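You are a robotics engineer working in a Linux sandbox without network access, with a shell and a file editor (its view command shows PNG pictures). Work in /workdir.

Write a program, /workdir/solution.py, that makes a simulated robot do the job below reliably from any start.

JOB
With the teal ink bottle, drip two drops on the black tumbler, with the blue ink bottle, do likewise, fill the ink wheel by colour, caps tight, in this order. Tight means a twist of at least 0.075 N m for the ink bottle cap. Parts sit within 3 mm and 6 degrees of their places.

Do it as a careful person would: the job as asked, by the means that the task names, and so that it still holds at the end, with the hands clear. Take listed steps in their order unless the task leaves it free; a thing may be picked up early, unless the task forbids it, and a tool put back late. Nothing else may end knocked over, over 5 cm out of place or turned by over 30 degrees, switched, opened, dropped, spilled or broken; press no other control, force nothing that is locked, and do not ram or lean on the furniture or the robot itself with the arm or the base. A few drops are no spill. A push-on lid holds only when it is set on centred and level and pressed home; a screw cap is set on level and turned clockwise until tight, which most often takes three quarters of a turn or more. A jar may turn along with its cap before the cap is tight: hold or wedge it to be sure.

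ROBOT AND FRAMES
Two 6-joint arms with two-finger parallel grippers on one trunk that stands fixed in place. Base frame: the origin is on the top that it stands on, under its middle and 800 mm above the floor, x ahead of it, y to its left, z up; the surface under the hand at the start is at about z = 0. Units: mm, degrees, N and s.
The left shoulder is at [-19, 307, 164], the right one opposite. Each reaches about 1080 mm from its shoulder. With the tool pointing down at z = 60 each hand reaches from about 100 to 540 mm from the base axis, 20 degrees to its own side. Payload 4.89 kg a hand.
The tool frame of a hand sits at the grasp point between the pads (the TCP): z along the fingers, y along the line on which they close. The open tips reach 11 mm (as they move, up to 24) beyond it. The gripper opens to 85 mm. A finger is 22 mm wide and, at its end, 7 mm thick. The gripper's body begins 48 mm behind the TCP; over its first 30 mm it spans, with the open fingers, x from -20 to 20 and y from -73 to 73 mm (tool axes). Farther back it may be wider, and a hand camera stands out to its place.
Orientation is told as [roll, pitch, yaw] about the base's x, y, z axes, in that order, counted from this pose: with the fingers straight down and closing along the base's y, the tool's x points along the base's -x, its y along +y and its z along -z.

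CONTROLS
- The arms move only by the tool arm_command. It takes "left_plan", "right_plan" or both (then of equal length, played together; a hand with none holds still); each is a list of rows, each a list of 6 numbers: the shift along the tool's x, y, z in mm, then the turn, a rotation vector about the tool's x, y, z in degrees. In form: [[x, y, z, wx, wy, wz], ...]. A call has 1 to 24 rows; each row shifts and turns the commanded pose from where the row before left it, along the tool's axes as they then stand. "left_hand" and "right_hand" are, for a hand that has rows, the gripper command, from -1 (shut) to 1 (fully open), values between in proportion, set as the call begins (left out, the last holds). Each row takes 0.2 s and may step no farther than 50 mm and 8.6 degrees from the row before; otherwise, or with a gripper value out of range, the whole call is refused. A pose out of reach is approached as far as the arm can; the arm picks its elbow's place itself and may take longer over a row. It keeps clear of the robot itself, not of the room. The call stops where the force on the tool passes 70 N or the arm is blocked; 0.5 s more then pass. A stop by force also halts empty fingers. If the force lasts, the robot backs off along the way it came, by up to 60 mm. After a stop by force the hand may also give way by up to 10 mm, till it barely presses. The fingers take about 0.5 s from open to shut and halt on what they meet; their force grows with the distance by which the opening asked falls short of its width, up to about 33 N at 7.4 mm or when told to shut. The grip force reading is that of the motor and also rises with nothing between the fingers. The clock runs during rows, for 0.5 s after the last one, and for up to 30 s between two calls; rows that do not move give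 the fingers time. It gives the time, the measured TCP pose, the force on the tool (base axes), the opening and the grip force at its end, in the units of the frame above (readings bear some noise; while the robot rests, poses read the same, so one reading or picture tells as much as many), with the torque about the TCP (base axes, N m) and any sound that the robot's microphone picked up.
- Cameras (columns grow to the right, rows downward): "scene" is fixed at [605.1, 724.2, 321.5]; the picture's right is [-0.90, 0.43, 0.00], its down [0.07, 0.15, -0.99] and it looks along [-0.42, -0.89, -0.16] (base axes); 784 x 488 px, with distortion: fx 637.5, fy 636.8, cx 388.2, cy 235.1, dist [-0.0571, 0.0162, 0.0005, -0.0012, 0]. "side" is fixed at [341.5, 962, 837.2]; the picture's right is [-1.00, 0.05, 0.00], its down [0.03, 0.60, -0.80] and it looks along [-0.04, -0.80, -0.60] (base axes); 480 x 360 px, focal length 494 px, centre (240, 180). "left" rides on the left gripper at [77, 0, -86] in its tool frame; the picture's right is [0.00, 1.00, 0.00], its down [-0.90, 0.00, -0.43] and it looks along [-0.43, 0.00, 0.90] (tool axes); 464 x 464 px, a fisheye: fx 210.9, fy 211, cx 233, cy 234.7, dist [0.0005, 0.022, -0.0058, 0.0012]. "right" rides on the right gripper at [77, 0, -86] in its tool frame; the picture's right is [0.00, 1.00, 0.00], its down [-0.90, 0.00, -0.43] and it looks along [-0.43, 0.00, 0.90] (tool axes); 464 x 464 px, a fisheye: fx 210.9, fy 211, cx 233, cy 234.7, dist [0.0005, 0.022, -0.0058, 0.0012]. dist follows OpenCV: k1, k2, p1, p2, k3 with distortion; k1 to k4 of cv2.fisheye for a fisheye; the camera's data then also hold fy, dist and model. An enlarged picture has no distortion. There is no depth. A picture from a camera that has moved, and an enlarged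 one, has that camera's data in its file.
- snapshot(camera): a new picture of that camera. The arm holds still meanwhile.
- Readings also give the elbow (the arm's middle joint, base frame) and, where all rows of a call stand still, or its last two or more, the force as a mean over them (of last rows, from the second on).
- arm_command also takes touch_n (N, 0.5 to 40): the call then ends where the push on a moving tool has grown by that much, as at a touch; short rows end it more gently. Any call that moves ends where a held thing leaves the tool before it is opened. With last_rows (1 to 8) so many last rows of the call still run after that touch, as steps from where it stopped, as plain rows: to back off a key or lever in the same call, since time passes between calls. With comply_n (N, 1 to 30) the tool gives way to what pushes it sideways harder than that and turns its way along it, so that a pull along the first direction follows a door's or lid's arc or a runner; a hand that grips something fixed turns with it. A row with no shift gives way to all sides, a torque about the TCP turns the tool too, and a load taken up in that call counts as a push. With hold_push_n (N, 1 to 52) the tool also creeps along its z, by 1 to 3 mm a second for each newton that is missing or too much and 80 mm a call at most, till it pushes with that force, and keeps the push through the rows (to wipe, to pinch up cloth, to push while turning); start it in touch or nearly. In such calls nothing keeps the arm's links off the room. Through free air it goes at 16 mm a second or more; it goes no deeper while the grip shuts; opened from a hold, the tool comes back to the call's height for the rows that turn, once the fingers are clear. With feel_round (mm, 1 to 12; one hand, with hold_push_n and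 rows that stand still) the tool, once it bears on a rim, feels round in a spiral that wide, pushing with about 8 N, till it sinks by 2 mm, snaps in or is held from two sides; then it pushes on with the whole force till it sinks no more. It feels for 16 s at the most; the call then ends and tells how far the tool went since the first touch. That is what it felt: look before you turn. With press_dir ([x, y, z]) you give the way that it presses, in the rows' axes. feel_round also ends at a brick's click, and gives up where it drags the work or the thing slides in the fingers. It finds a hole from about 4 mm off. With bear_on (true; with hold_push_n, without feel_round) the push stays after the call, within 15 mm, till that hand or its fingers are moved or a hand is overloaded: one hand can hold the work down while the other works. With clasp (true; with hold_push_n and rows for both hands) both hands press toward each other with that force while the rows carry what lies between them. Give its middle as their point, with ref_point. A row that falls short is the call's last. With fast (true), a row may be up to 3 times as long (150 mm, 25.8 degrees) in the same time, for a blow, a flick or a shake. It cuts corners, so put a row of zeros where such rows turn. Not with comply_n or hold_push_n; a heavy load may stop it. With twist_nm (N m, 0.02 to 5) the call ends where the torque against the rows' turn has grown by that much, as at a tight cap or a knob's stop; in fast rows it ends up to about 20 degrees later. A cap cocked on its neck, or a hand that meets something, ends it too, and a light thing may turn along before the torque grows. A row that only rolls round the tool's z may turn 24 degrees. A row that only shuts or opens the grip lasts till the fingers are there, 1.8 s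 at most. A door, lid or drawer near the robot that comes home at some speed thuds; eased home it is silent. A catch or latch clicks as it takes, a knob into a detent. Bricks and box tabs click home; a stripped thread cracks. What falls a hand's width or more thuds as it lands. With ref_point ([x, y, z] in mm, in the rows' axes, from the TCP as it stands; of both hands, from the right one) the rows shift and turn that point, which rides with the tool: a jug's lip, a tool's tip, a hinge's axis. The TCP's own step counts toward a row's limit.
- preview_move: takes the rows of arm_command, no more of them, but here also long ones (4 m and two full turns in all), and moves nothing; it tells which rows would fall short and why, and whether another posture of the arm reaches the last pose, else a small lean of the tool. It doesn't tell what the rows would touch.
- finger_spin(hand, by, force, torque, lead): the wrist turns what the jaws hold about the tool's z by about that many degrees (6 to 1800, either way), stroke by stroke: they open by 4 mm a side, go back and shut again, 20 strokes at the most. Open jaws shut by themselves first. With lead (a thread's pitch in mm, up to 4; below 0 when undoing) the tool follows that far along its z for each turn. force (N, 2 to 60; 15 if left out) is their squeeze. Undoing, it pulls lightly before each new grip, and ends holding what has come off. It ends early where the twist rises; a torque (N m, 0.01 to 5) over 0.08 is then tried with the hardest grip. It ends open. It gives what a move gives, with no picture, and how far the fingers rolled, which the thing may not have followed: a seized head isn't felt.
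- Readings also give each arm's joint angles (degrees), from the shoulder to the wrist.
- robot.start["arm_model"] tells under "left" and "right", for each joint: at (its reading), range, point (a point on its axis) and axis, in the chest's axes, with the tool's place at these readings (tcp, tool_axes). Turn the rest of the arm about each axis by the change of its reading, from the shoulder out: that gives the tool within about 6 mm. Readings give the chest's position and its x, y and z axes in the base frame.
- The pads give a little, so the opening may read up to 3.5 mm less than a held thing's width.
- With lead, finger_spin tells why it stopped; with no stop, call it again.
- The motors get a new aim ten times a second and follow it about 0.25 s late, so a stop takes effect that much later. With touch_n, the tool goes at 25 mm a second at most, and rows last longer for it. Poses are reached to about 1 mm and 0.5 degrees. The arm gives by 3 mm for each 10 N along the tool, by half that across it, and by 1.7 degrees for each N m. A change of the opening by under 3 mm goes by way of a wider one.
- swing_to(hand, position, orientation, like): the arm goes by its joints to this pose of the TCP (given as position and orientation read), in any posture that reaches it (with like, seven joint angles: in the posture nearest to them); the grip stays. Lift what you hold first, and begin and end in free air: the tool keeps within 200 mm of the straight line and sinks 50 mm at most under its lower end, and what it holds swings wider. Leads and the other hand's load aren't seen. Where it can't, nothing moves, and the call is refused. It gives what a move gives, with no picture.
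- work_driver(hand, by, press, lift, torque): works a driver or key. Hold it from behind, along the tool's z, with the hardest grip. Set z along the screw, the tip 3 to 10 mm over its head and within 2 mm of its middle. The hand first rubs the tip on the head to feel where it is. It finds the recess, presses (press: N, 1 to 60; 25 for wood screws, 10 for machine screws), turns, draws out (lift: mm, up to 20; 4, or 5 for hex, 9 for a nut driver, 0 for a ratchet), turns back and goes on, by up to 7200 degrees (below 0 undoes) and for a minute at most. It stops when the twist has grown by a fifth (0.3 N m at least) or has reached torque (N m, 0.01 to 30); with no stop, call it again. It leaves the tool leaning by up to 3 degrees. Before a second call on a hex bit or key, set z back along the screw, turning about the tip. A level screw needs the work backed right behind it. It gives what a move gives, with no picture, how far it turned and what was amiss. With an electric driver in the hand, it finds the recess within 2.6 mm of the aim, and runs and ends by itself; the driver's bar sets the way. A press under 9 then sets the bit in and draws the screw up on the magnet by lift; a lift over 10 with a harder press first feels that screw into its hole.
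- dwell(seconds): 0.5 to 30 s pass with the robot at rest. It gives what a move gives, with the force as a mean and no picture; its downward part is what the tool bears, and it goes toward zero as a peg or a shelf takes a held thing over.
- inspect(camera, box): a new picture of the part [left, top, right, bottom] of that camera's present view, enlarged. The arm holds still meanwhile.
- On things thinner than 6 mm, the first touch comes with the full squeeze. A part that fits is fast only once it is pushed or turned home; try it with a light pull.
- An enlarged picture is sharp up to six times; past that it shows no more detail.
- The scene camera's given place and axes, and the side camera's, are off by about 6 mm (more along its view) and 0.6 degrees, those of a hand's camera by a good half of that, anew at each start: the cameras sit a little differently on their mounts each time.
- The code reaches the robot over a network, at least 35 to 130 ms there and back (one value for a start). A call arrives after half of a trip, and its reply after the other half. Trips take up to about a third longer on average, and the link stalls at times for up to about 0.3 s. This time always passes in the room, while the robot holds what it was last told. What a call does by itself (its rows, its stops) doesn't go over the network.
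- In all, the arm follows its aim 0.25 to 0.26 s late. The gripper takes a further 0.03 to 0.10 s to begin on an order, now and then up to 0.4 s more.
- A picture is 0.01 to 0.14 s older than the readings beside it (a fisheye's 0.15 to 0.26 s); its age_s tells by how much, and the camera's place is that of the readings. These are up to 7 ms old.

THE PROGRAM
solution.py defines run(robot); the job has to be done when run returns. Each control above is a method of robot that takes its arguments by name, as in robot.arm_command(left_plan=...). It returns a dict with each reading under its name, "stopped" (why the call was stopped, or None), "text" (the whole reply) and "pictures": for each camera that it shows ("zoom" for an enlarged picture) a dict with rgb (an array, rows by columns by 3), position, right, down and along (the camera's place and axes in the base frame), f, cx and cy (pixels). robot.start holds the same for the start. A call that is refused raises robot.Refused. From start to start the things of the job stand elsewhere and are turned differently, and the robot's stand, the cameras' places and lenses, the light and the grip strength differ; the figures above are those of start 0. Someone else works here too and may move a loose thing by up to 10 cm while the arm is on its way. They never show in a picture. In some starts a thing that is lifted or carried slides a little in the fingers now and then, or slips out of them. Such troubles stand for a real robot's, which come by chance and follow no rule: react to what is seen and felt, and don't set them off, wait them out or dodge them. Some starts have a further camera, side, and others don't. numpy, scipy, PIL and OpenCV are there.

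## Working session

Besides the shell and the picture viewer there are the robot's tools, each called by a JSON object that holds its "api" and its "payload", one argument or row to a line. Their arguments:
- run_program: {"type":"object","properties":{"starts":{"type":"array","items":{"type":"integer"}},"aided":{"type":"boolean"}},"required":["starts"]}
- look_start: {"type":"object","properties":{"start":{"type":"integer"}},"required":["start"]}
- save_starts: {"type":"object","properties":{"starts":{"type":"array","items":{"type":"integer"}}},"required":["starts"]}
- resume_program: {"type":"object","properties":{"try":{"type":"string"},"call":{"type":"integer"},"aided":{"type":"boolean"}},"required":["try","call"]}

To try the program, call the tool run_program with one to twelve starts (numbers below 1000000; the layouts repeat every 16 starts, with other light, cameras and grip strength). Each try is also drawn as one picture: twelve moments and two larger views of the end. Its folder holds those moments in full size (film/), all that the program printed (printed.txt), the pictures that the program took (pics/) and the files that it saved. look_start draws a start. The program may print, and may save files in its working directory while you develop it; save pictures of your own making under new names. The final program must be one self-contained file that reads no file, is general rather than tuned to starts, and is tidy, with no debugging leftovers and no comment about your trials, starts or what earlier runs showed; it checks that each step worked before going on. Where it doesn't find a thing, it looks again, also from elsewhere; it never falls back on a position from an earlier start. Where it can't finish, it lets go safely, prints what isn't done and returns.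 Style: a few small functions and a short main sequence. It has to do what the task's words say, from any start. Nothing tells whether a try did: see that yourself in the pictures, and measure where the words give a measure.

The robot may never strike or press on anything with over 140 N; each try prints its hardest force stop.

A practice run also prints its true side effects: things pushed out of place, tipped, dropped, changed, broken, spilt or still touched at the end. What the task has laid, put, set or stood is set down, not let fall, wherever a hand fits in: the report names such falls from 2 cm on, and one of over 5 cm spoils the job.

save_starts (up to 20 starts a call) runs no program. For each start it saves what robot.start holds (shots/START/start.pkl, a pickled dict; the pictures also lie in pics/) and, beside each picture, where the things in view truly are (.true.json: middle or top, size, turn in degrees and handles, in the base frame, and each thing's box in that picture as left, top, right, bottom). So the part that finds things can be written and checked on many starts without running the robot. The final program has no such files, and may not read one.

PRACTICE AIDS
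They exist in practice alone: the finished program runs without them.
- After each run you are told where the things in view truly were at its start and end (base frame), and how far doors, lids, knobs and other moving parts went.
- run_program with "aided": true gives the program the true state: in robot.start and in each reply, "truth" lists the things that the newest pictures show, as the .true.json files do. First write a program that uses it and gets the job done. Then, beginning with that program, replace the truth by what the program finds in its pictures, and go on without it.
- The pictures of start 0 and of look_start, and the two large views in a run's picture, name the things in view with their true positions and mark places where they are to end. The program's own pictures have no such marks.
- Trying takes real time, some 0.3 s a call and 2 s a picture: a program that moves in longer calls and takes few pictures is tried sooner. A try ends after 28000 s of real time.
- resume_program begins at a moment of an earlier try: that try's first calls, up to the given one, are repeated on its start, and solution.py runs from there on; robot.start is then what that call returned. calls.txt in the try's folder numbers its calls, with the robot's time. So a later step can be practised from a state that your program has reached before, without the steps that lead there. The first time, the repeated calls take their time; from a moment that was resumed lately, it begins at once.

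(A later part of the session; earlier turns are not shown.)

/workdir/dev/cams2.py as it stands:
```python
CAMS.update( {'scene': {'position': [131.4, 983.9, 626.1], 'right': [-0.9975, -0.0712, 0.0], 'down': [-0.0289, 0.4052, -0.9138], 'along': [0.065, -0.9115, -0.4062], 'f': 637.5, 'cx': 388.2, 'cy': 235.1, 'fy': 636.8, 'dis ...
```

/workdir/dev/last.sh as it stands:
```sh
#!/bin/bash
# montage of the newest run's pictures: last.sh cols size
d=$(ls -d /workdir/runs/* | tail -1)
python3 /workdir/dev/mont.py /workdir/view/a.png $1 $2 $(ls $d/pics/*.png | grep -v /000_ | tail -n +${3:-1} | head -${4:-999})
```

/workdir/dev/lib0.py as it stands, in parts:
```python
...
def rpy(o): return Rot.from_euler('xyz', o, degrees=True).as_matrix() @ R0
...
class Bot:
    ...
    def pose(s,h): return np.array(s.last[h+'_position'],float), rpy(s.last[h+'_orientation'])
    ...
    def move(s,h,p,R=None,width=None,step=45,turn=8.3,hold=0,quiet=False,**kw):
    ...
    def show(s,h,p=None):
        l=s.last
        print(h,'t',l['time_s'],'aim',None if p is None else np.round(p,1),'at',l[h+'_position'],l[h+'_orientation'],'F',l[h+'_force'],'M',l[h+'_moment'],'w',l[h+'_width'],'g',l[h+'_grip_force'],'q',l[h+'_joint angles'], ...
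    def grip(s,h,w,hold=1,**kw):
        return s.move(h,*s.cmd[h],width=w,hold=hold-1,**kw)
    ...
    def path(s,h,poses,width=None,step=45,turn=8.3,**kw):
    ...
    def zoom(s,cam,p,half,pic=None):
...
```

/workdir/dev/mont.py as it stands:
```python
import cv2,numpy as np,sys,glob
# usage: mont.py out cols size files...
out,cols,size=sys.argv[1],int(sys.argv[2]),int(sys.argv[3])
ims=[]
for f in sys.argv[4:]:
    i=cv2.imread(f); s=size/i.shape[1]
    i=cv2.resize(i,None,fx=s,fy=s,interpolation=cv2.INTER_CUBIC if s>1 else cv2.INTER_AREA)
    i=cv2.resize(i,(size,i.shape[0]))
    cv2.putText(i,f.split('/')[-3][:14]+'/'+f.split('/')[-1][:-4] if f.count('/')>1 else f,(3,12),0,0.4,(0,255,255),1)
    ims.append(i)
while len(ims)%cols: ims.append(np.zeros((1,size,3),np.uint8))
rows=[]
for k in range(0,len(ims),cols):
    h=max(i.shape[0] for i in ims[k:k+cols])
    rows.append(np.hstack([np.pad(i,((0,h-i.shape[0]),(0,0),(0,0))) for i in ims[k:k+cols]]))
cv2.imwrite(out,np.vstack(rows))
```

View /workdir/view/a.png

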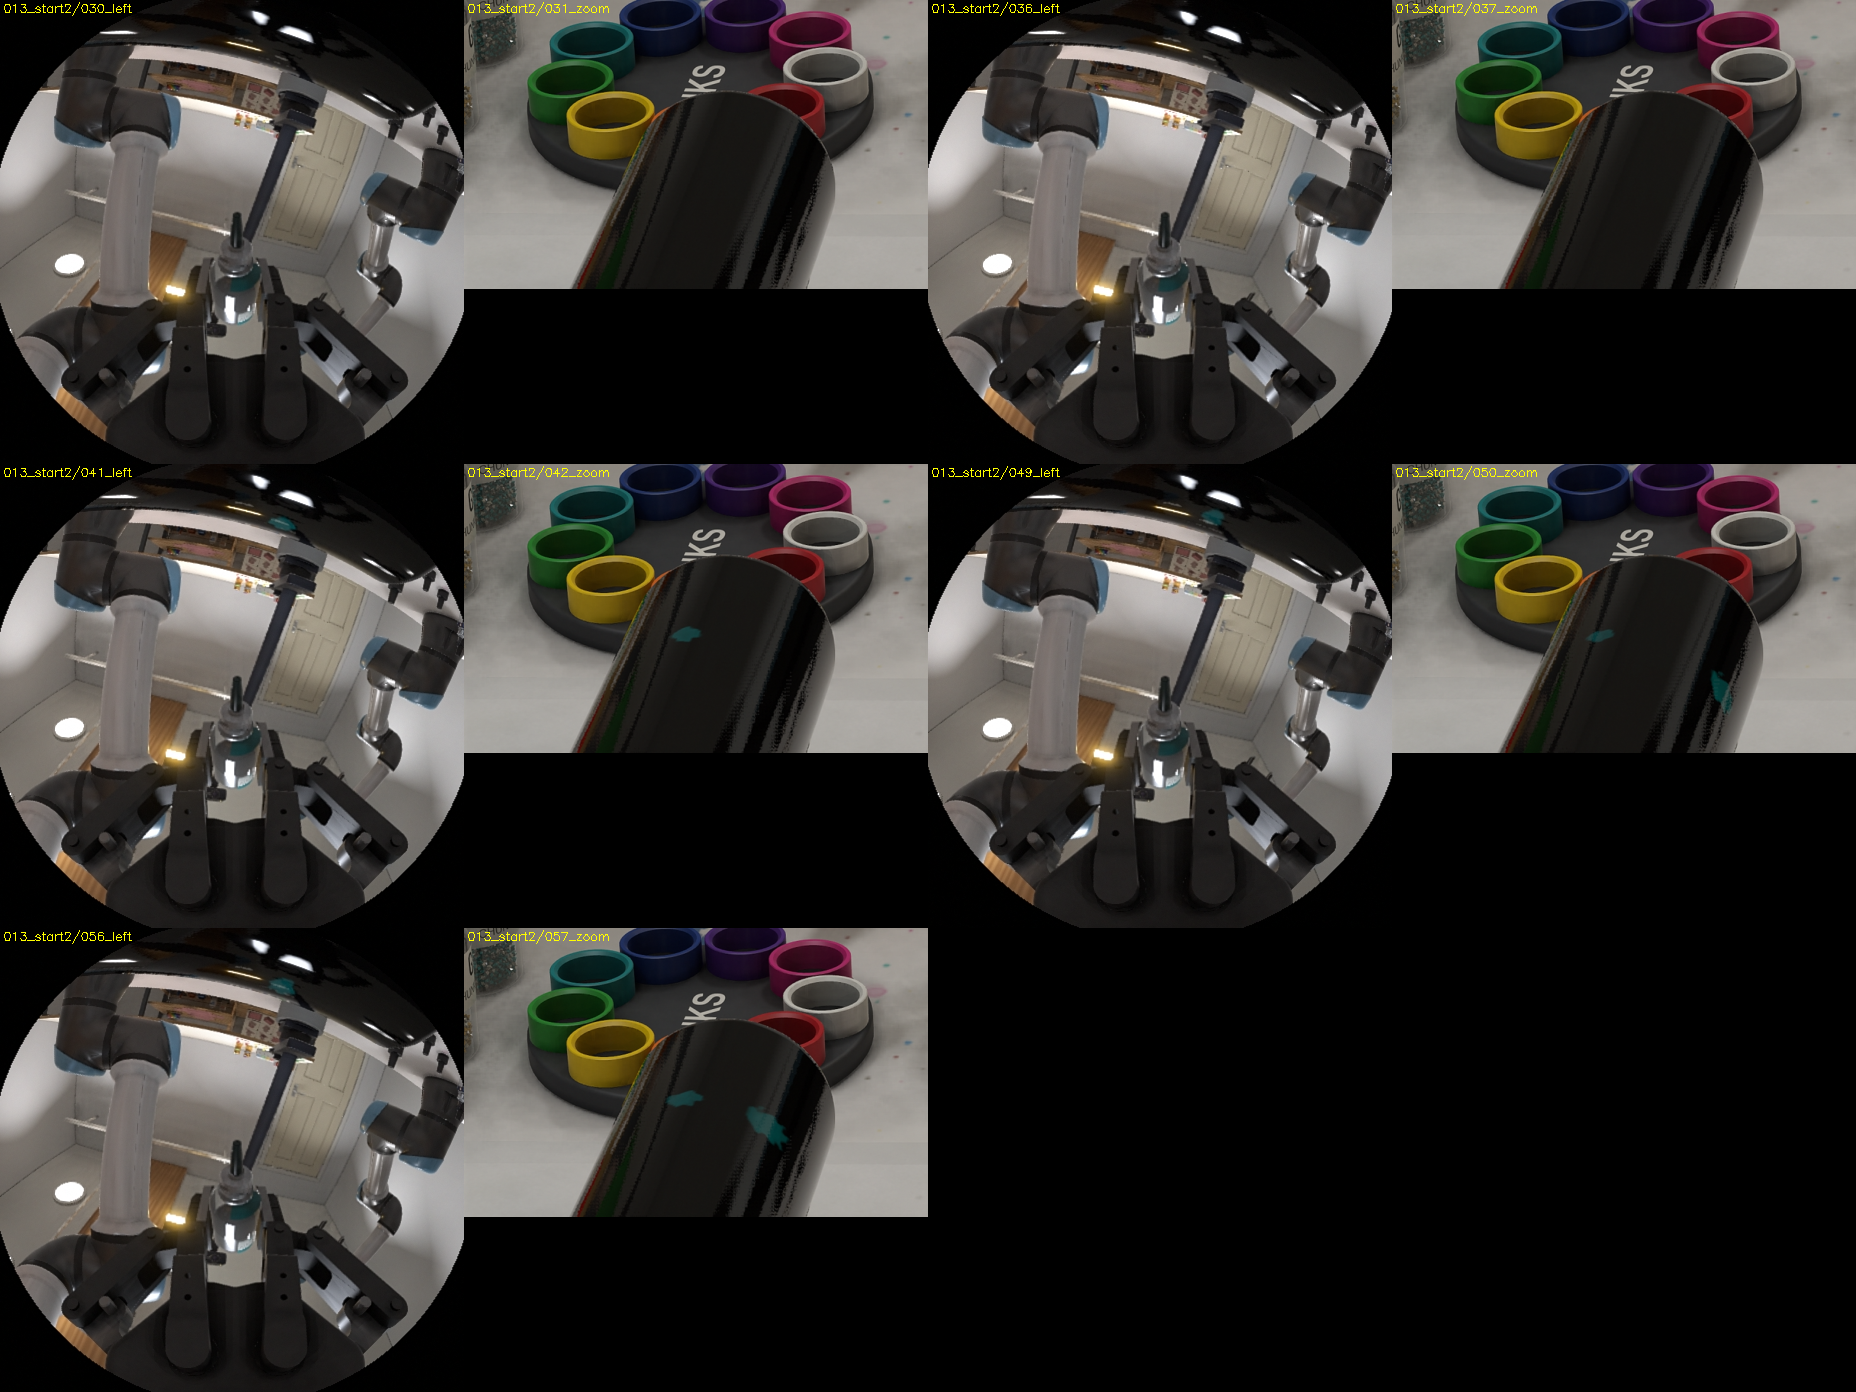

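```bash
cd /workdir; cat > dev/cam.py <<'E'
import numpy as np, cv2, json
def load(f):
    d=json.load(open(f[:-4]+'.json'))
    for k in ('position','right','down','along','dist'):
        if k in d: d[k]=np.array(d[k],float)
    d['rgb']=cv2.imread(f)[:,:,::-1].copy(); return d
def project(pic,P):
    d=np.asarray(P,float)-pic['position']; x,y,z=d@pic['right'],d@pic['down'],d@pic['along']
    if pic.get('model')=='fisheye':
        r=np.hypot(x,y)+1e-9; t=np.arctan2(r,z); k=pic['dist']
        s=t*(1+k[0]*t**2+k[1]*t**4+k[2]*t**6+k[3]*t**8)/r
    else: s=1/z
    return np.stack([pic['cx']+pic['f']*x*s,pic['cy']+pic.get('fy',pic['f'])*y*s],-1)
def plane(pic,o,u,v,nu,nv):
    a,b=np.meshgrid(np.arange(nu),np.arange(nv))
    m=project(pic,np.array(o)+a[...,None]*np.array(u)+b[...,None]*np.array(v)).astype(np.float32)
    return cv2.remap(pic['rgb'],m[...,0]-.5,m[...,1]-.5,cv2.INTER_CUBIC)
E
cd dev; python3 -c "
from cam import *
p=load('../runs/003_start2/pics/004_zoom.png')
a=plane(p,[336,-280,26],[0,.2,0],[.2,0,0],800,800)
for i in range(0,800,50): cv2.line(a,(i,0),(i,800),(255,255,255),1); cv2.line(a,(0,i),(800,i),(255,255,255),1)
ims=[a]
for f,c in (('../runs/006_start2/pics/020_zoom.png',[330,-56]),('../runs/005_start2/pics/009_zoom.png',[184,-313]),):
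  p=load(f); d=np.array(c)-p['position'][:2]; d/=np.linalg.norm(d); u=np.array([d[1],-d[0],0])
  a=plane(p,np.array([*c,95])-u*31.25,u/8,[0,0,-1/8],500,800)
  for i in range(40,800,80): cv2.line(a,(0,i),(800,i),(255,255,0),1)
  for i in range(10,800,80): cv2.line(a,(i,0),(i,800),(255,255,0),1)
  ims.append(a)
cv2.imwrite('../view/a.png',np.hstack(ims)[:,:,::-1])
"; grep -ho '"name": "ink wheel[^}]*}' ../shots/*/pics/*.true.json | sort | uniq | head; cat ../shots/*/pics/*.true.json | grep -o '"name": "[^"]*"' | sort | uniq -c
```

```text
     12 "name": "alcohol spray bottle trigger"
    112 "name": "black tumbler"
    112 "name": "blue ink bottle"
     32 "name": "dial"
      4 "name": "glitter jar"
      4 "name": "gold ink bottle"
      4 "name": "green foam arm"
    112 "name": "green ink bottle"
     20 "name": "heat gun switch"
    516 "name": "ink bottle cap"
     52 "name": "lid"
    112 "name": "orange ink bottle"
      8 "name": "pink foam arm"
    112 "name": "pink ink bottle"
    112 "name": "purple ink bottle"
    112 "name": "red ink bottle"
    112 "name": "teal ink bottle"
      4 "name": "turner arm"
    112 "name": "white ink bottle"
     16 "name": "white tumbler"
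    112 "name": "yellow ink bottle"
```

View /workdir/view/a.png

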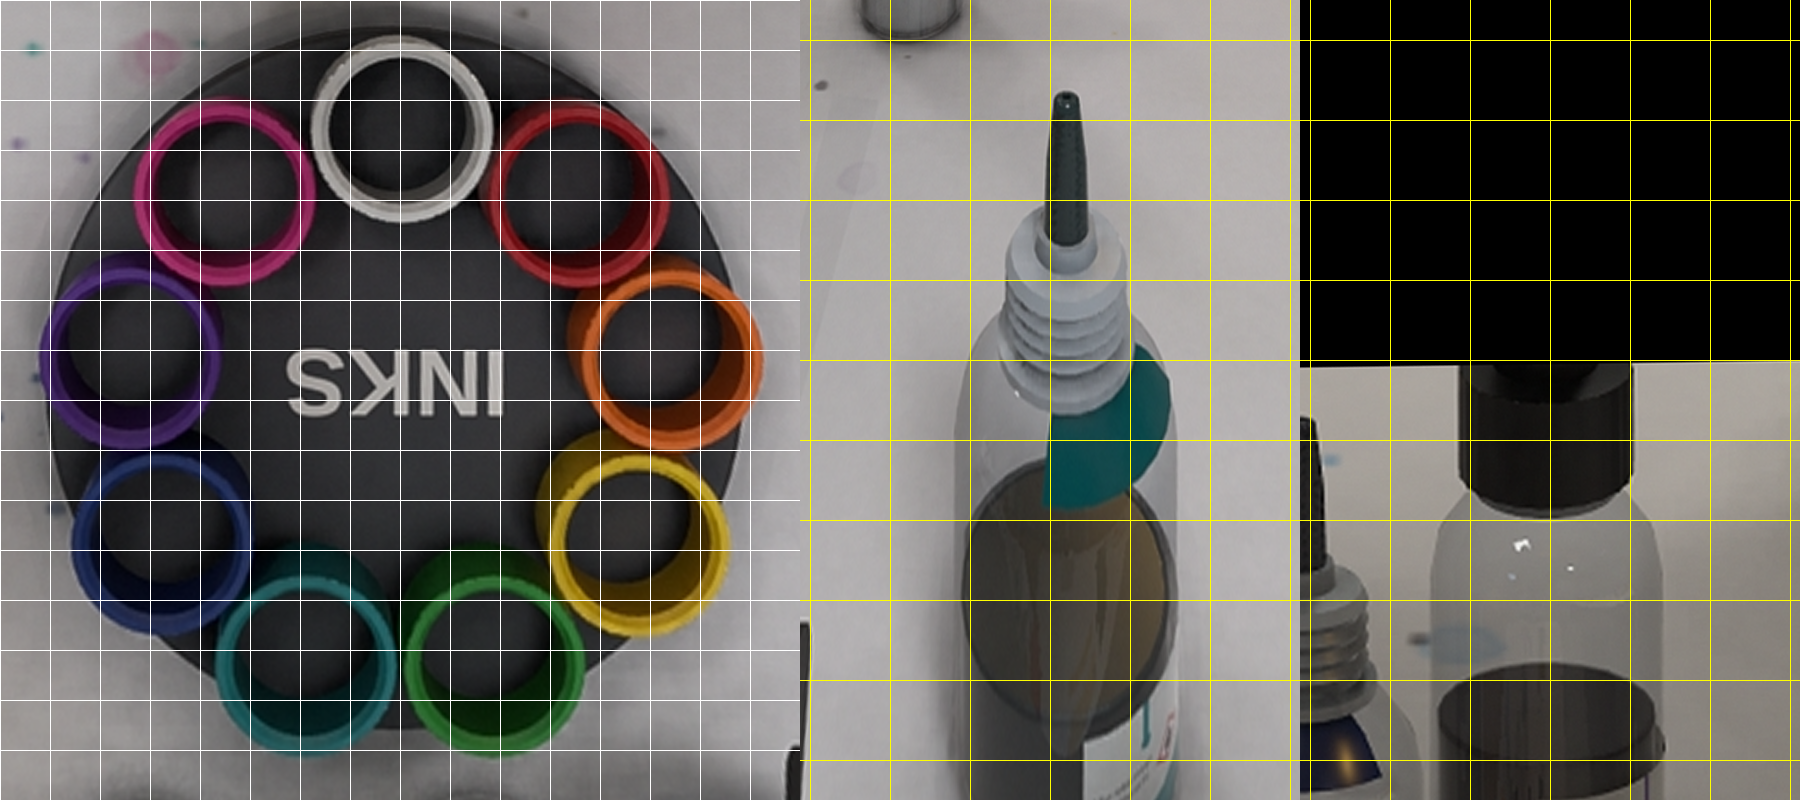

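```bash
cd /workdir; cat dev/lib0.py dev/cams2.py > solution.py; cat >> solution.py <<'E'
def tr(b,r):
    for t in r['truth']:
        if t['name'].startswith(('teal','ink bottle cap','ink wh')) and t['centre'][0]>320 and t['centre'][1]>-260: print('   ',t['name'],t['centre'],t['yaw'],t['tilt'],t['foot_top_z'])
def run(robot):
    b=Bot(robot)
    R=rpy([0,0,60])
    b.path('left',[([180,-166,140],R),([180,-166,60],R)],width=34)
    b.move('left',[180,-166,26],step=10)
    b.grip('left',0)
    robot.snapshot(camera='left')
    R=rpy([0,0,110])
    b.path('left',[([180,-166,140],rpy([0,0,60])),([330,-55.6,140],R),([330,-55.6,116],R)],step=30)
    tr(b,b.zoom('scene',[330,-56,70],50))
    b.move('left',[330,-55.6,80],step=3,touch_n=4)
    tr(b,b.zoom('scene',[330,-56,70],50))
    for i in range(5):
        b.last=robot.arm_command(left_plan=[[0,0,0,0,0,10]]*6,hold_push_n=15,twist_nm=0.12); b.show('left')
        tr(b,b.zoom('scene',[330,-56,70],50))
E
```

```text
(no output)
```

{"api": "resume_program", "payload": {
  "try": "006_start2",
  "call": 14,
  "aided": true
}}

```text
start 2: the program ran to its end; ended at 40 s after 18 calls; force stops 0; side effects: ink teal/cap is still touched; picture: runs/014_start2/film.png
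truly, at the start (base frame, mm): teal ink bottle middle [223.0, -201.0, 43.0], turned -82.0 degrees; black tumbler middle [350.0, 135.0, 96.0], turned 0.0 degrees; blue ink bottle middle [211.0, -258.0, 43.0], turned -70.0 degrees; red ink bottle middle [275.0, -173.0, 43.0], turned 78.0 degrees; orange ink bottle middle [363.0, -347.0, 43.0], turned -89.0 degrees; yellow ink bottle middle [297.0, -229.0, 43.0], turned -81.0 degrees; green ink bottle middle [283.0, -277.0, 43.0], turned -88.0 degrees; purple ink bottle middle [184.0, -313.0, 43.0], turned -62.0 degrees; pink ink bottle middle [234.0, -380.0, 43.0], turned 95.0 degrees; white ink bottle middle [187.0, -99.0, 43.0], turned -85.0 degrees; ink bottle cap middle [180.0, -166.0, 17.0], turned -101.0 degrees; ink bottle cap middle [162.0, -233.0, 17.0], turned -90.0 degrees; ink bottle cap middle [299.0, -397.0, 73.0], turned -106.0 degrees; ink bottle cap middle [234.0, -380.0, 73.0], turned 95.0 degrees; ink bottle cap middle [363.0, -347.0, 73.0], turned -89.0 degrees; turner arm middle [350.0, 245.0, 96.0], turned 0.0 degrees
truly, at the end (base frame, mm): teal ink bottle middle [331.0, -56.0, 43.0], turned -39.0 degrees; black tumbler middle [350.0, 135.0, 96.0], turned 2.0 degrees; blue ink bottle middle [211.0, -258.0, 43.0], turned -70.0 degrees; red ink bottle middle [275.0, -173.0, 43.0], turned 78.0 degrees; orange ink bottle middle [363.0, -347.0, 43.0], turned -89.0 degrees; yellow ink bottle middle [297.0, -229.0, 43.0], turned -81.0 degrees; green ink bottle middle [283.0, -277.0, 43.0], turned -88.0 degrees; purple ink bottle middle [184.0, -313.0, 43.0], turned -62.0 degrees; pink ink bottle middle [234.0, -380.0, 43.0], turned 95.0 degrees; white ink bottle middle [187.0, -99.0, 43.0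], turned -85.0 degrees; ink bottle cap middle [332.0, -57.0, 83.0], turned 10.0 degrees; ink bottle cap middle [162.0, -233.0, 17.0], turned -90.0 degrees; ink bottle cap middle [275.0, -173.0, 73.0], turned 78.0 degrees; ink bottle cap middle [187.0, -99.0, 73.0], turned -85.0 degrees; parchment sheet middle [366.0, 89.0, 1.0], its own corners [[203.0, 273.0, 0.0], [224.0, -111.0, 5.0], [528.0, -95.0, 5.0], [507.0, 289.0, 0.0]], 100% lying open; ink bottle cap middle [297.0, -229.0, 73.0], turned -81.0 degrees
.3 g 0.0 q [65.4, 28.1, 0.0, 105.6, 133.4, 89.9, 125.2]  {}
left t 24.1 aim [ 180. -166.   26.] at [180.1, -165.8, 26.1] [0.2, -0.1, 59.8] F [0.2, -0.7, 0.1] M [0.03, -0.02, 0.01] w 22.1 g 40.0 q [65.4, 28.1, 0.0, 105.6, 133.4, 89.9, 125.2]  {}
left t 27.1 aim [330.  -55.6 116. ] at [330.9, -56.1, 116.3] [-0.3, -0.3, 109.7] F [-1.3, 0.2, -0.6] M [-0.01, 0.0, 0.01] w 22.1 g 39.7 q [46.4, 14.4, 0.0, 109.2, 123.5, 90.4, 156.1]  {}
    teal ink bottle [330.0, -56.0, 43.0] -141.0 0 [0.0, 86.0]
    ink bottle cap [331.0, -57.0, 107.0] -51.0 0 [90.0, 124.0]
left t 29.7 aim [330.  -55.6  80. ] at [330.6, -56.1, 92.4] [-0.2, -0.3, 109.7] F [-0.2, 0.0, 0.2] M [0.0, 0.03, -0.05] w 22.1 g 39.7 q [46.4, 16.4, 0.0, 110.8, 127.0, 90.3, 156.1] STOP stopped in row 10 (left hand): the force on the tool changed by as much as was asked; the commanded pose now lies on the row's line, as far along as the tool got {}
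    teal ink bottle [330.0, -56.0, 43.0] -141.0 0 [0.0, 86.0]
    ink bottle cap [331.0, -57.0, 84.0] -51.0 0 [66.0, 101.0]
left t 31.9 aim None at [331.6, -56.6, 91.9] [-0.2, -0.2, 49.9] F [0.8, 0.1, 14.0] M [-0.05, -0.1, 0.01] w 22.1 g 40.1 q [46.3, 16.4, 0.0, 110.9, 127.5, 90.2, 96.2]  {}
    teal ink bottle [332.0, -57.0, 43.0] -172.0 1 [0.0, 86.0]
    ink bottle cap [331.0, -57.0, 83.0] -110.0 1 [66.0, 101.0]
left t 33.8 aim None at [331.8, -57.6, 92.2] [-0.1, -0.2, -10.2] F [0.1, -0.6, 13.8] M [-0.1, -0.06, 0.05] w 22.1 g 40.0 q [46.3, 16.4, 0.0, 110.9, 127.6, 90.1, 36.1]  {}
    teal ink bottle [332.0, -58.0, 43.0] 131.0 0 [0.0, 86.0]
    ink bottle cap [331.0, -57.0, 83.0] -170.0 1 [66.0, 101.0]
left t 35.6 aim None at [331.3, -57.4, 92.1] [0.2, -0.2, -70.0] F [0.5, -0.9, 14.5] M [-0.05, 0.08, 0.03] w 22.1 g 40.0 q [46.3, 16.4, 0.0, 111.0, 127.7, 90.1, -23.7]  {}
    teal ink bottle [330.0, -58.0, 43.0] 74.0 0 [0.0, 86.0]
    ink bottle cap [331.0, -57.0, 83.0] 130.0 1 [66.0, 101.0]
left t 37.8 aim None at [331.4, -56.6, 92.1] [0.1, -0.2, -130.2] F [-1.3, -0.6, 13.4] M [-0.03, 0.07, 0.01] w 22.1 g 40.0 q [46.1, 16.3, 0.0, 111.1, 127.6, 89.8, -84.0]  {}
    teal ink bottle [330.0, -56.0, 43.0] 18.0 1 [0.0, 86.0]
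    ink bottle cap [332.0, -56.0, 83.0] 70.0 1 [66.0, 101.0]
left t 39.7 aim None at [331.5, -56.1, 92.1] [0.1, 0.2, 169.8] F [-2.3, 0.6, 15.1] M [0.13, 0.06, 0.03] w 22.1 g 39.7 q [46.2, 16.3, 0.0, 111.1, 127.7, 90.0, -144.0]  {}
    teal ink bottle [331.0, -56.0, 43.0] -40.0 0 [0.0, 86.0]
    ink bottle cap [332.0, -57.0, 83.0] 10.0 1 [66.0, 101.0]
```

```bash
cd /workdir; dev/last.sh 4 464; cat $(ls -d runs/* | tail -1)/printed.txt | sed 's/ q \[[^]]*\]//'
```

```text
left t 21.8 aim [ 180. -166.   60.] at [180.0, -165.7, 59.6] [0.3, -0.1, 59.9] F [-0.2, 0.3, 0.5] M [0.03, 0.03, -0.02] w 34.3 g 0.2  {}
left t 23.1 aim [ 180. -166.   26.] at [180.1, -165.8, 26.2] [0.3, -0.1, 59.8] F [-0.3, 0.7, 0.4] M [0.06, -0.01, 0.02] w 34.3 g 0.0  {}
left t 24.1 aim [ 180. -166.   26.] at [180.1, -165.8, 26.1] [0.2, -0.1, 59.8] F [0.2, -0.7, 0.1] M [0.03, -0.02, 0.01] w 22.1 g 40.0  {}
left t 27.1 aim [330.  -55.6 116. ] at [330.9, -56.1, 116.3] [-0.3, -0.3, 109.7] F [-1.3, 0.2, -0.6] M [-0.01, 0.0, 0.01] w 22.1 g 39.7  {}
    teal ink bottle [330.0, -56.0, 43.0] -141.0 0 [0.0, 86.0]
    ink bottle cap [331.0, -57.0, 107.0] -51.0 0 [90.0, 124.0]
left t 29.7 aim [330.  -55.6  80. ] at [330.6, -56.1, 92.4] [-0.2, -0.3, 109.7] F [-0.2, 0.0, 0.2] M [0.0, 0.03, -0.05] w 22.1 g 39.7 STOP stopped in row 10 (left hand): the force on the tool changed by as much as was asked; the commanded pose now lies on the row's line, as far along as the tool got {}
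    teal ink bottle [330.0, -56.0, 43.0] -141.0 0 [0.0, 86.0]
    ink bottle cap [331.0, -57.0, 84.0] -51.0 0 [66.0, 101.0]
left t 31.9 aim None at [331.6, -56.6, 91.9] [-0.2, -0.2, 49.9] F [0.8, 0.1, 14.0] M [-0.05, -0.1, 0.01] w 22.1 g 40.1  {}
    teal ink bottle [332.0, -57.0, 43.0] -172.0 1 [0.0, 86.0]
    ink bottle cap [331.0, -57.0, 83.0] -110.0 1 [66.0, 101.0]
left t 33.8 aim None at [331.8, -57.6, 92.2] [-0.1, -0.2, -10.2] F [0.1, -0.6, 13.8] M [-0.1, -0.06, 0.05] w 22.1 g 40.0  {}
    teal ink bottle [332.0, -58.0, 43.0] 131.0 0 [0.0, 86.0]
    ink bottle cap [331.0, -57.0, 83.0] -170.0 1 [66.0, 101.0]
left t 35.6 aim None at [331.3, -57.4, 92.1] [0.2, -0.2, -70.0] F [0.5, -0.9, 14.5] M [-0.05, 0.08, 0.03] w 22.1 g 40.0  {}
    teal ink bottle [330.0, -58.0, 43.0] 74.0 0 [0.0, 86.0]
    ink bottle cap [331.0, -57.0, 83.0] 130.0 1 [66.0, 101.0]
left t 37.8 aim None at [331.4, -56.6, 92.1] [0.1, -0.2, -130.2] F [-1.3, -0.6, 13.4] M [-0.03, 0.07, 0.01] w 22.1 g 40.0  {}
    teal ink bottle [330.0, -56.0, 43.0] 18.0 1 [0.0, 86.0]
    ink bottle cap [332.0, -56.0, 83.0] 70.0 1 [66.0, 101.0]
left t 39.7 aim None at [331.5, -56.1, 92.1] [0.1, 0.2, 169.8] F [-2.3, 0.6, 15.1] M [0.13, 0.06, 0.03] w 22.1 g 39.7  {}
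    teal ink bottle [331.0, -56.0, 43.0] -40.0 0 [0.0, 86.0]
    ink bottle cap [332.0, -57.0, 83.0] 10.0 1 [66.0, 101.0]
```

View /workdir/view/a.png

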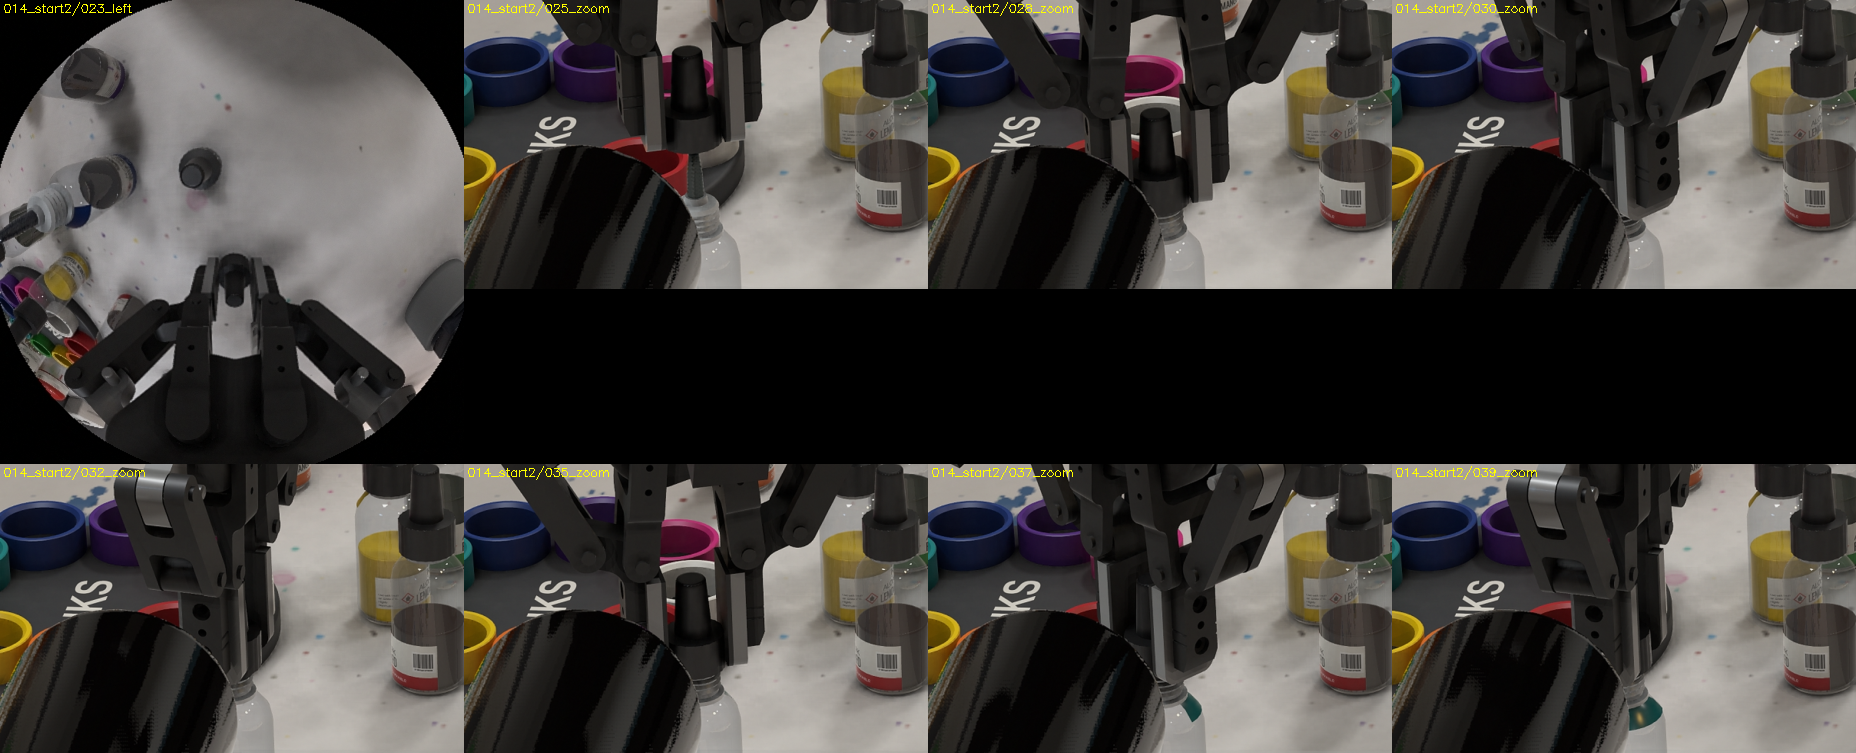

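```bash
cd /workdir; cat dev/lib0.py dev/cams2.py > solution.py; cat >> solution.py <<'E'
def tr(b,r):
    for t in r['truth']:
        if t['name'].startswith(('red','ink bottle cap','ink wh')) and t['centre'][0]>260 and t['centre'][1]>-210: print('   ',t['name'],t['centre'],t['yaw'],t['tilt'],t['foot_top_z'])
def run(robot):
    b=Bot(robot)
    R=rpy([0,0,50])
    b.path('left',[([275,-173,140],R)],width=34)
    b.move('left',[275,-173,80],step=15)
    b.grip('left',0)
    b.move('left',[275,-173,190])
    w=np.array([416+55*np.cos(np.radians(140)),-200+55*np.sin(np.radians(140))])
    b.path('left',[([*w,190],R),([*w,112],R)],step=30)
    b.move('left',[*w,80],step=3,touch_n=4)
    tr(b,robot.snapshot(camera='left'))
    for push in (20,40):
      for i in range(3):
        b.last=robot.arm_command(left_plan=[[0]*6]*5+[[0,0,0,0,0,2]]*5,hold_push_n=push,bear_on=True); b.show('left')
        m=[robot.dwell(seconds=0.5)['left_moment'] for k in range(8)]; print(np.mean(m,0),np.std(m,0))
        tr(b,robot.snapshot(camera='left'))
    print(robot.dwell(seconds=2)['text'])
E
```

```text
(no output)
```

{"api": "resume_program", "payload": {
  "try": "006_start2",
  "call": 14,
  "aided": true
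}}

```text
start 2: the program ran to its end; ended at 97 s after 68 calls; force stops 0; side effects: ink red is still touched; ink red/cap is still touched; picture: runs/015_start2/film.png
truly, at the start (base frame, mm): teal ink bottle middle [223.0, -201.0, 43.0], turned -82.0 degrees; black tumbler middle [350.0, 135.0, 96.0], turned 0.0 degrees; blue ink bottle middle [211.0, -258.0, 43.0], turned -70.0 degrees; red ink bottle middle [275.0, -173.0, 43.0], turned 78.0 degrees; orange ink bottle middle [363.0, -347.0, 43.0], turned -89.0 degrees; yellow ink bottle middle [297.0, -229.0, 43.0], turned -81.0 degrees; green ink bottle middle [283.0, -277.0, 43.0], turned -88.0 degrees; purple ink bottle middle [184.0, -313.0, 43.0], turned -62.0 degrees; pink ink bottle middle [234.0, -380.0, 43.0], turned 95.0 degrees; white ink bottle middle [187.0, -99.0, 43.0], turned -85.0 degrees; ink bottle cap middle [180.0, -166.0, 17.0], turned -101.0 degrees; ink bottle cap middle [162.0, -233.0, 17.0], turned -90.0 degrees; ink bottle cap middle [299.0, -397.0, 73.0], turned -106.0 degrees; ink bottle cap middle [234.0, -380.0, 73.0], turned 95.0 degrees; ink bottle cap middle [363.0, -347.0, 73.0], turned -89.0 degrees; turner arm middle [350.0, 245.0, 96.0], turned 0.0 degrees
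truly, at the end (base frame, mm): teal ink bottle middle [330.0, -56.0, 43.0], turned -141.0 degrees; black tumbler middle [350.0, 135.0, 96.0], turned 0.0 degrees; blue ink bottle middle [211.0, -258.0, 43.0], turned -70.0 degrees; red ink bottle middle [376.0, -168.0, 55.0], turned 27.0 degrees; orange ink bottle middle [363.0, -347.0, 43.0], turned -89.0 degrees; yellow ink bottle middle [297.0, -229.0, 43.0], turned -81.0 degrees; green ink bottle middle [283.0, -277.0, 43.0], turned -88.0 degrees; purple ink bottle middle [184.0, -313.0, 43.0], turned -62.0 degrees; pink ink bottle middle [234.0, -380.0, 43.0], turned 95.0 degrees; white ink bottle middle [187.0, -99.0, 43.0], turned -85.0 degrees; ink bottle cap middle [180.0, -166.0, 17.0], turned -101.0 degrees; ink bottle cap middle [162.0, -233.0, 17.0], turned -90.0 degrees; ink bottle cap middle [377.0, -168.0, 85.0], turned 27.0 degrees; ink wheel middle [419.0, -203.0, 13.0], turned -90.0 degrees; ink bottle cap middle [297.0, -229.0, 73.0], turned -81.0 degrees; ink bottle cap middle [283.0, -277.0, 73.0], turned -88.0 degrees
0, 102.0]
    ink wheel [417.0, -201.0, 13.0] -90.0 0 [0.0, 26.0]
left t 53.0 aim None at [374.5, -165.8, 90.4] [0.2, -0.1, 19.9] F [-4.2, 4.9, 19.7] M [0.26, 0.19, 0.08] w 20.6 g 39.6 q [50.2, 30.2, 0.0, 90.2, 120.3, 90.1, 70.1]  {}
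[0.175   0.1725  0.02375] [0.02738613 0.01561249 0.02232571]
    red ink bottle [375.0, -166.0, 55.0] 56.0 1 [11.0, 98.0]
    ink bottle cap [376.0, -166.0, 85.0] 56.0 1 [68.0, 102.0]
    ink wheel [417.0, -201.0, 13.0] -90.0 0 [0.0, 26.0]
left t 64.1 aim None at [375.1, -165.9, 85.5] [0.1, -0.2, 10.0] F [-5.7, 9.0, 40.1] M [0.42, 0.19, 0.14] w 20.6 g 39.6 q [50.2, 30.6, 0.0, 90.5, 121.1, 90.2, 60.2]  {}
[3.22500000e-01 1.40000000e-01 8.67361738e-19] [0.03561952 0.03905125 0.0212132 ]
    red ink bottle [376.0, -166.0, 55.0] 46.0 1 [11.0, 98.0]
    ink bottle cap [376.0, -166.0, 85.0] 47.0 1 [67.0, 102.0]
    ink wheel [418.0, -202.0, 13.0] -90.0 0 [0.0, 26.0]
left t 75.2 aim None at [375.3, -166.2, 85.3] [0.0, -0.5, -0.1] F [-5.0, 6.9, 39.0] M [0.34, 0.18, 0.13] w 20.6 g 39.4 q [50.3, 30.6, 0.0, 90.7, 121.5, 90.4, 50.2]  {}
[0.31625 0.11375 0.02   ] [0.01866648 0.03159806 0.01581139]
    red ink bottle [376.0, -167.0, 55.0] 37.0 1 [11.0, 98.0]
    ink bottle cap [376.0, -167.0, 85.0] 37.0 1 [67.0, 102.0]
    ink wheel [418.0, -202.0, 13.0] -90.0 0 [0.0, 26.0]
left t 86.3 aim None at [375.9, -166.9, 85.0] [0.1, -0.6, -9.9] F [-2.3, 6.1, 38.4] M [0.28, 0.01, 0.08] w 20.6 g 39.7 q [50.3, 30.6, 0.0, 90.6, 121.6, 90.5, 40.4]  {}
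[0.21625 0.05    0.01   ] [0.02955398 0.02828427 0.02061553]
    red ink bottle [376.0, -168.0, 55.0] 27.0 1 [11.0, 98.0]
    ink bottle cap [377.0, -168.0, 85.0] 27.0 1 [67.0, 102.0]
    ink wheel [419.0, -203.0, 13.0] -90.0 0 [0.0, 26.0]
time_s: 97.4
left_position: [376.0, -167.8, 85.0]
left_orientation: [-0.1, -0.7, -10.0]
left_force: [-2.6, 4.7, 38.9]
left_mean force: [-2.72, 4.29, 38.23]
left_still pressing with: 40
left_moment: [0.19, 0.0, -0.02]
left_width: 20.6
left_grip_force: 39.9
left_joint angles: [50.3, 30.6, 0.0, 90.7, 121.9, 90.4, 40.3]
left_elbow: [193.6, 249.8, 531.5]
right_position: [-73.6, -382.8, 577.7]
right_orientation: [0.1, 0.0, 59.8]
right_force: [0.6, 1.0, 0.5]
right_mean force: [-0.02, -0.06, -0.12]
right_moment: [-0.03, -0.04, 0.0]
right_width: 85.3
right_grip_force: 0.0
right_joint angles: [61.0, -44.9, 0.0, 70.2, 25.3, 89.9, 1.2]
right_elbow: [-93.1, -678.8, 467.5]
chest position: [-0.0, 0.0, 164.1]
chest axes: [[1.0, 0.0, 0.0005], [0.0, 1.0, -0.0002], [-0.0005, 0.0002, 1.0]]
```

```bash
cd /workdir; cat $(ls -d runs/* | tail -1)/printed.txt | sed 's/ q \[[^]]*\]//' | head -24
```

```text
left t 21.1 aim [ 275. -173.  140.] at [274.5, -173.5, 140.1] [0.1, -0.5, 49.6] F [-0.2, 0.3, 0.4] M [0.03, 0.03, -0.02] w 34.3 g 0.2  {}
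left t 22.5 aim [ 275. -173.   80.] at [274.6, -173.3, 80.2] [0.1, -0.4, 49.5] F [-0.3, 0.7, 0.4] M [0.06, -0.01, 0.02] w 34.3 g 0.0  {}
left t 23.5 aim [ 275. -173.   80.] at [274.6, -173.3, 80.5] [0.0, -0.4, 50.0] F [-0.3, 0.2, 0.9] M [0.01, 0.02, 0.02] w 21.6 g 39.3  {}
left t 24.6 aim [ 275. -173.  190.] at [274.1, -173.6, 190.1] [0.0, -0.3, 50.0] F [0.4, -0.1, -1.2] M [-0.04, 0.02, -0.03] w 21.6 g 39.6  {}
left t 26.6 aim [ 373.9 -164.6  112. ] at [373.7, -165.8, 112.6] [0.0, -0.4, 50.0] F [0.0, -0.4, -0.6] M [0.0, 0.0, -0.02] w 21.6 g 39.8  {}
left t 28.2 aim [ 373.9 -164.6   80. ] at [373.7, -165.1, 104.2] [0.1, -0.3, 50.0] F [0.2, -0.6, 0.6] M [0.02, 0.03, -0.01] w 21.6 g 39.5 STOP stopped in row 5 (left hand): the force on the tool changed by as much as was asked; the commanded pose now lies on the row's line, as far along as the tool got {}
    red ink bottle [374.0, -164.0, 67.0] 78.0 0 [24.0, 110.0]
    ink bottle cap [374.0, -164.0, 97.0] 78.0 0 [80.0, 114.0]
    ink wheel [416.0, -200.0, 13.0] -90.0 0 [0.0, 26.0]
left t 30.9 aim None at [373.7, -165.5, 90.9] [0.2, 0.0, 39.9] F [-4.5, 3.8, 18.6] M [0.23, 0.2, 0.06] w 21.5 g 39.6  {}
[0.19    0.21625 0.025  ] [0.02397916 0.02232571 0.025     ]
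    red ink bottle [374.0, -165.0, 55.0] 75.0 1 [11.0, 98.0]
    ink bottle cap [375.0, -166.0, 85.0] 75.0 1 [68.0, 102.0]
    ink wheel [417.0, -201.0, 13.0] -90.0 0 [0.0, 26.0]
left t 42.0 aim None at [374.1, -166.1, 90.8] [0.3, -0.1, 30.1] F [-4.0, 3.8, 20.8] M [0.25, 0.21, 0.04] w 20.6 g 39.6  {}
[ 0.145    0.1975  -0.00375] [0.0324037  0.02384848 0.02341874]
    red ink bottle [375.0, -165.0, 55.0] 66.0 1 [11.0, 98.0]
    ink bottle cap [375.0, -166.0, 85.0] 66.0 1 [68.0, 102.0]
    ink wheel [417.0, -201.0, 13.0] -90.0 0 [0.0, 26.0]
left t 53.0 aim None at [374.5, -165.8, 90.4] [0.2, -0.1, 19.9] F [-4.2, 4.9, 19.7] M [0.26, 0.19, 0.08] w 20.6 g 39.6  {}
[0.175   0.1725  0.02375] [0.02738613 0.01561249 0.02232571]
    red ink bottle [375.0, -166.0, 55.0] 56.0 1 [11.0, 98.0]
    ink bottle cap [376.0, -166.0, 85.0] 56.0 1 [68.0, 102.0]
    ink wheel [417.0, -201.0, 13.0] -90.0 0 [0.0, 26.0]
```

```bash
cd /workdir; cat runs/014_start2/calls.txt | tail -19 | head -8; sed -i "s/,'q',l\[h+'_joint angles'\]/,'q7',l[h+'_joint angles'][6]/; s/'STOP '+str(l\['stopped'\])/'STOP '+str(l['stopped'])[:110]/" dev/lib0.py; cat dev/lib0.py dev/cams2.py > solution.py; cat >> solution.py <<'E'
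def tr(b,r):
    print('    ',[(t['name'][:5],t['centre'],t['yaw'],t['tilt']) for t in r['truth'] if t['name'].startswith(('teal','ink bottle cap')) and t['centre'][0]>320 and t['centre'][1]>-260])
def run(robot):
    b=Bot(robot)
    b.move('left',[329.6,-55.0,100],rpy([0,0,110]),step=3,touch_n=3)
    b.move('left',[329.6,-55.0,80],rpy([0,0,110]),step=1.5,touch_n=3)
    tr(b,b.zoom('side',[330,-56,70],50))
    b.last=robot.arm_command(left_plan=[[0]*6]*3,hold_push_n=8,feel_round=2); b.show('left')
    tr(b,b.zoom('side',[330,-56,70],50))
    for i in range(5):
        b.last=robot.arm_command(left_plan=[[0,0,0,0,0,10]]*6,hold_push_n=8,twist_nm=0.12); b.show('left')
        tr(b,b.zoom('side',[330,-56,70],50))
E
```

```text
14 19.2 s arm_command
15 21.8 s arm_command
16 23.1 s arm_command
17 24.1 s arm_command
18 24.1 s snapshot
19 27.1 s arm_command
20 27.1 s inspect
21 29.7 s arm_command
```

{"api": "resume_program", "payload": {
  "try": "014_start2",
  "call": 19,
  "aided": true
}}

```text
start 2: the program ran to its end; ended at 49 s after 15 calls; force stops 0; side effects: ink teal/cap is still touched; picture: runs/016_start2/film.png
truly, at the start (base frame, mm): teal ink bottle middle [223.0, -201.0, 43.0], turned -82.0 degrees; black tumbler middle [350.0, 135.0, 96.0], turned 0.0 degrees; blue ink bottle middle [211.0, -258.0, 43.0], turned -70.0 degrees; red ink bottle middle [275.0, -173.0, 43.0], turned 78.0 degrees; orange ink bottle middle [363.0, -347.0, 43.0], turned -89.0 degrees; yellow ink bottle middle [297.0, -229.0, 43.0], turned -81.0 degrees; green ink bottle middle [283.0, -277.0, 43.0], turned -88.0 degrees; purple ink bottle middle [184.0, -313.0, 43.0], turned -62.0 degrees; pink ink bottle middle [234.0, -380.0, 43.0],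 turned 95.0 degrees; white ink bottle middle [187.0, -99.0, 43.0], turned -85.0 degrees; ink bottle cap middle [180.0, -166.0, 17.0], turned -101.0 degrees; ink bottle cap middle [162.0, -233.0, 17.0], turned -90.0 degrees; ink bottle cap middle [299.0, -397.0, 73.0], turned -106.0 degrees; ink bottle cap middle [234.0, -380.0, 73.0], turned 95.0 degrees; ink bottle cap middle [363.0, -347.0, 73.0], turned -89.0 degrees; turner arm middle [350.0, 245.0, 96.0], turned 0.0 degrees
truly, at the end (base frame, mm): teal ink bottle middle [331.0, -57.0, 43.0], turned 92.0 degrees; black tumbler middle [350.0, 135.0, 96.0], turned 0.0 degrees; blue ink bottle middle [211.0, -258.0, 43.0], turned -70.0 degrees; red ink bottle middle [275.0, -173.0, 43.0], turned 78.0 degrees; orange ink bottle middle [363.0, -347.0, 43.0], turned -89.0 degrees; yellow ink bottle middle [297.0, -229.0, 43.0], turned -81.0 degrees; green ink bottle middle [283.0, -277.0, 43.0], turned -88.0 degrees; purple ink bottle middle [184.0, -313.0, 43.0], turned -62.0 degrees; pink ink bottle middle [234.0, -380.0, 43.0], turned 95.0 degrees; white ink bottle middle [187.0, -99.0, 43.0], turned -85.0 degrees; ink bottle cap middle [331.0, -56.0, 74.0], turned 35.0 degrees; ink bottle cap middle [162.0, -233.0, 17.0], turned -90.0 degrees; ink bottle cap middle [275.0, -173.0, 73.0], turned 78.0 degrees; ink bottle cap middle [187.0, -99.0, 73.0], turned -85.0 degrees; parchment sheet middle [365.0, 89.0, 1.0], its own corners [[203.0, 273.0, 0.0], [224.0, -112.0, 5.0], [529.0, -94.0, 5.0], [506.0, 290.0, 0.0]], 100% lying open; ink bottle cap middle [297.0, -229.0, 73.0], turned -81.0 degrees
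left t 28.9 aim [329.6 -55.  100. ] at [329.2, -55.5, 100.6] [0.2, 0.1, 110.0] F [-0.5, 0.1, 0.5] M [0.05, -0.01, -0.02] w 21.5 g 39.7 q7 156.2  {}
left t 30.9 aim [329.6 -55.   80. ] at [329.8, -55.4, 92.0] [0.2, 0.1, 110.0] F [0.3, 0.3, -0.5] M [-0.02, -0.01, 0.03] w 21.5 g 40.1 q7 156.2 STOP stopped in row 8 (left hand): the force on the tool changed by as much as was asked; the commanded pose now li {}
     [('teal ', [330.0, -55.0, 43.0], -141.0, 0), ('ink b', [330.0, -56.0, 84.0], -24.0, 0)]
left t 39.4 aim None at [330.3, -55.5, 84.3] [0.2, 0.4, 108.8] F [0.2, -0.3, 0.3] M [0.01, 0.01, 0.02] w 21.5 g 40.1 q7 154.8 STOP stopped in row 3 (left hand): it sank and bears again, or is held from two sides; the commanded pose is now th {'the left tool went since the first touch': [0.2, 0.0, -7.4]}
     [('teal ', [330.0, -56.0, 43.0], -150.0, 0), ('ink b', [331.0, -56.0, 76.0], -25.0, 0)]
left t 41.3 aim None at [330.4, -56.2, 84.0] [-0.3, 0.5, 48.8] F [0.1, -0.9, 6.2] M [0.02, -0.02, 0.0] w 21.5 g 39.9 q7 94.8  {}
     [('teal ', [330.0, -57.0, 43.0], 176.0, 0), ('ink b', [330.0, -57.0, 75.0], -85.0, 0)]
left t 43.1 aim None at [330.4, -56.3, 83.7] [-0.6, 0.0, -11.0] F [-1.1, 0.4, 9.7] M [0.07, 0.07, 0.01] w 21.5 g 39.8 q7 35.0  {}
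     [('teal ', [330.0, -57.0, 43.0], 156.0, 0), ('ink b', [330.0, -56.0, 75.0], -145.0, 1)]
left t 44.9 aim None at [331.1, -55.9, 83.3] [-0.5, -0.5, -71.1] F [-0.3, 0.2, 7.0] M [0.05, 0.02, 0.05] w 21.5 g 39.2 q7 -25.2  {}
     [('teal ', [331.0, -56.0, 43.0], 136.0, 0), ('ink b', [331.0, -55.0, 75.0], 155.0, 1)]
left t 46.7 aim None at [330.6, -55.7, 83.1] [0.4, -0.6, -131.2] F [0.6, -0.5, 7.2] M [-0.06, 0.06, 0.03] w 21.5 g 39.9 q7 -85.2  {}
     [('teal ', [331.0, -56.0, 43.0], 119.0, 1), ('ink b', [331.0, -55.0, 75.0], 94.0, 1)]
left t 48.6 aim None at [330.7, -56.1, 82.8] [0.5, -0.1, 168.9] F [0.1, -0.2, 7.8] M [0.02, 0.06, 0.02] w 21.5 g 39.6 q7 -145.0  {}
     [('teal ', [331.0, -57.0, 43.0], 92.0, 1), ('ink b', [331.0, -56.0, 74.0], 35.0, 1)]
```

```bash
cd /workdir; cat runs/016_start2/calls.txt | tail -2; cat dev/lib0.py dev/cams2.py > solution.py; cat >> solution.py <<'E'
def tr(b,r):
    T=[t for t in r['truth'] if t['name'].startswith(('teal','ink bottle cap')) and t['centre'][0]>320 and t['centre'][1]>-260]
    print('    ',[(t['centre'],t['yaw'],t['tilt']) for t in T], (T[1]['yaw']-T[0]['yaw'])%360 if len(T)>1 else '')
def run(robot):
    b=Bot(robot)
    p,R=b.pose('left')
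    b.move('left',p,R,width=32,hold=2,quiet=True)
    b.last=robot.arm_command(left_plan=[[0,0,0,0,0,-20]]*15); b.cmd['left']=b.pose('left')
    b.move('left',[330.7,-56.1,82],rpy([0,0,110]),quiet=True)
    b.grip('left',0)
    for i in range(9):
        b.last=robot.arm_command(left_plan=[[0]*6]*(4 if i==0 else 0)+[[0,0,0,0,0,5]]*7,hold_push_n=30,twist_nm=0.12,bear_on=True); b.show('left')
        tr(b,b.zoom('side',[330,-56,70],50))
E
```

```text
33 48.6 s arm_command
34 48.6 s inspect
```

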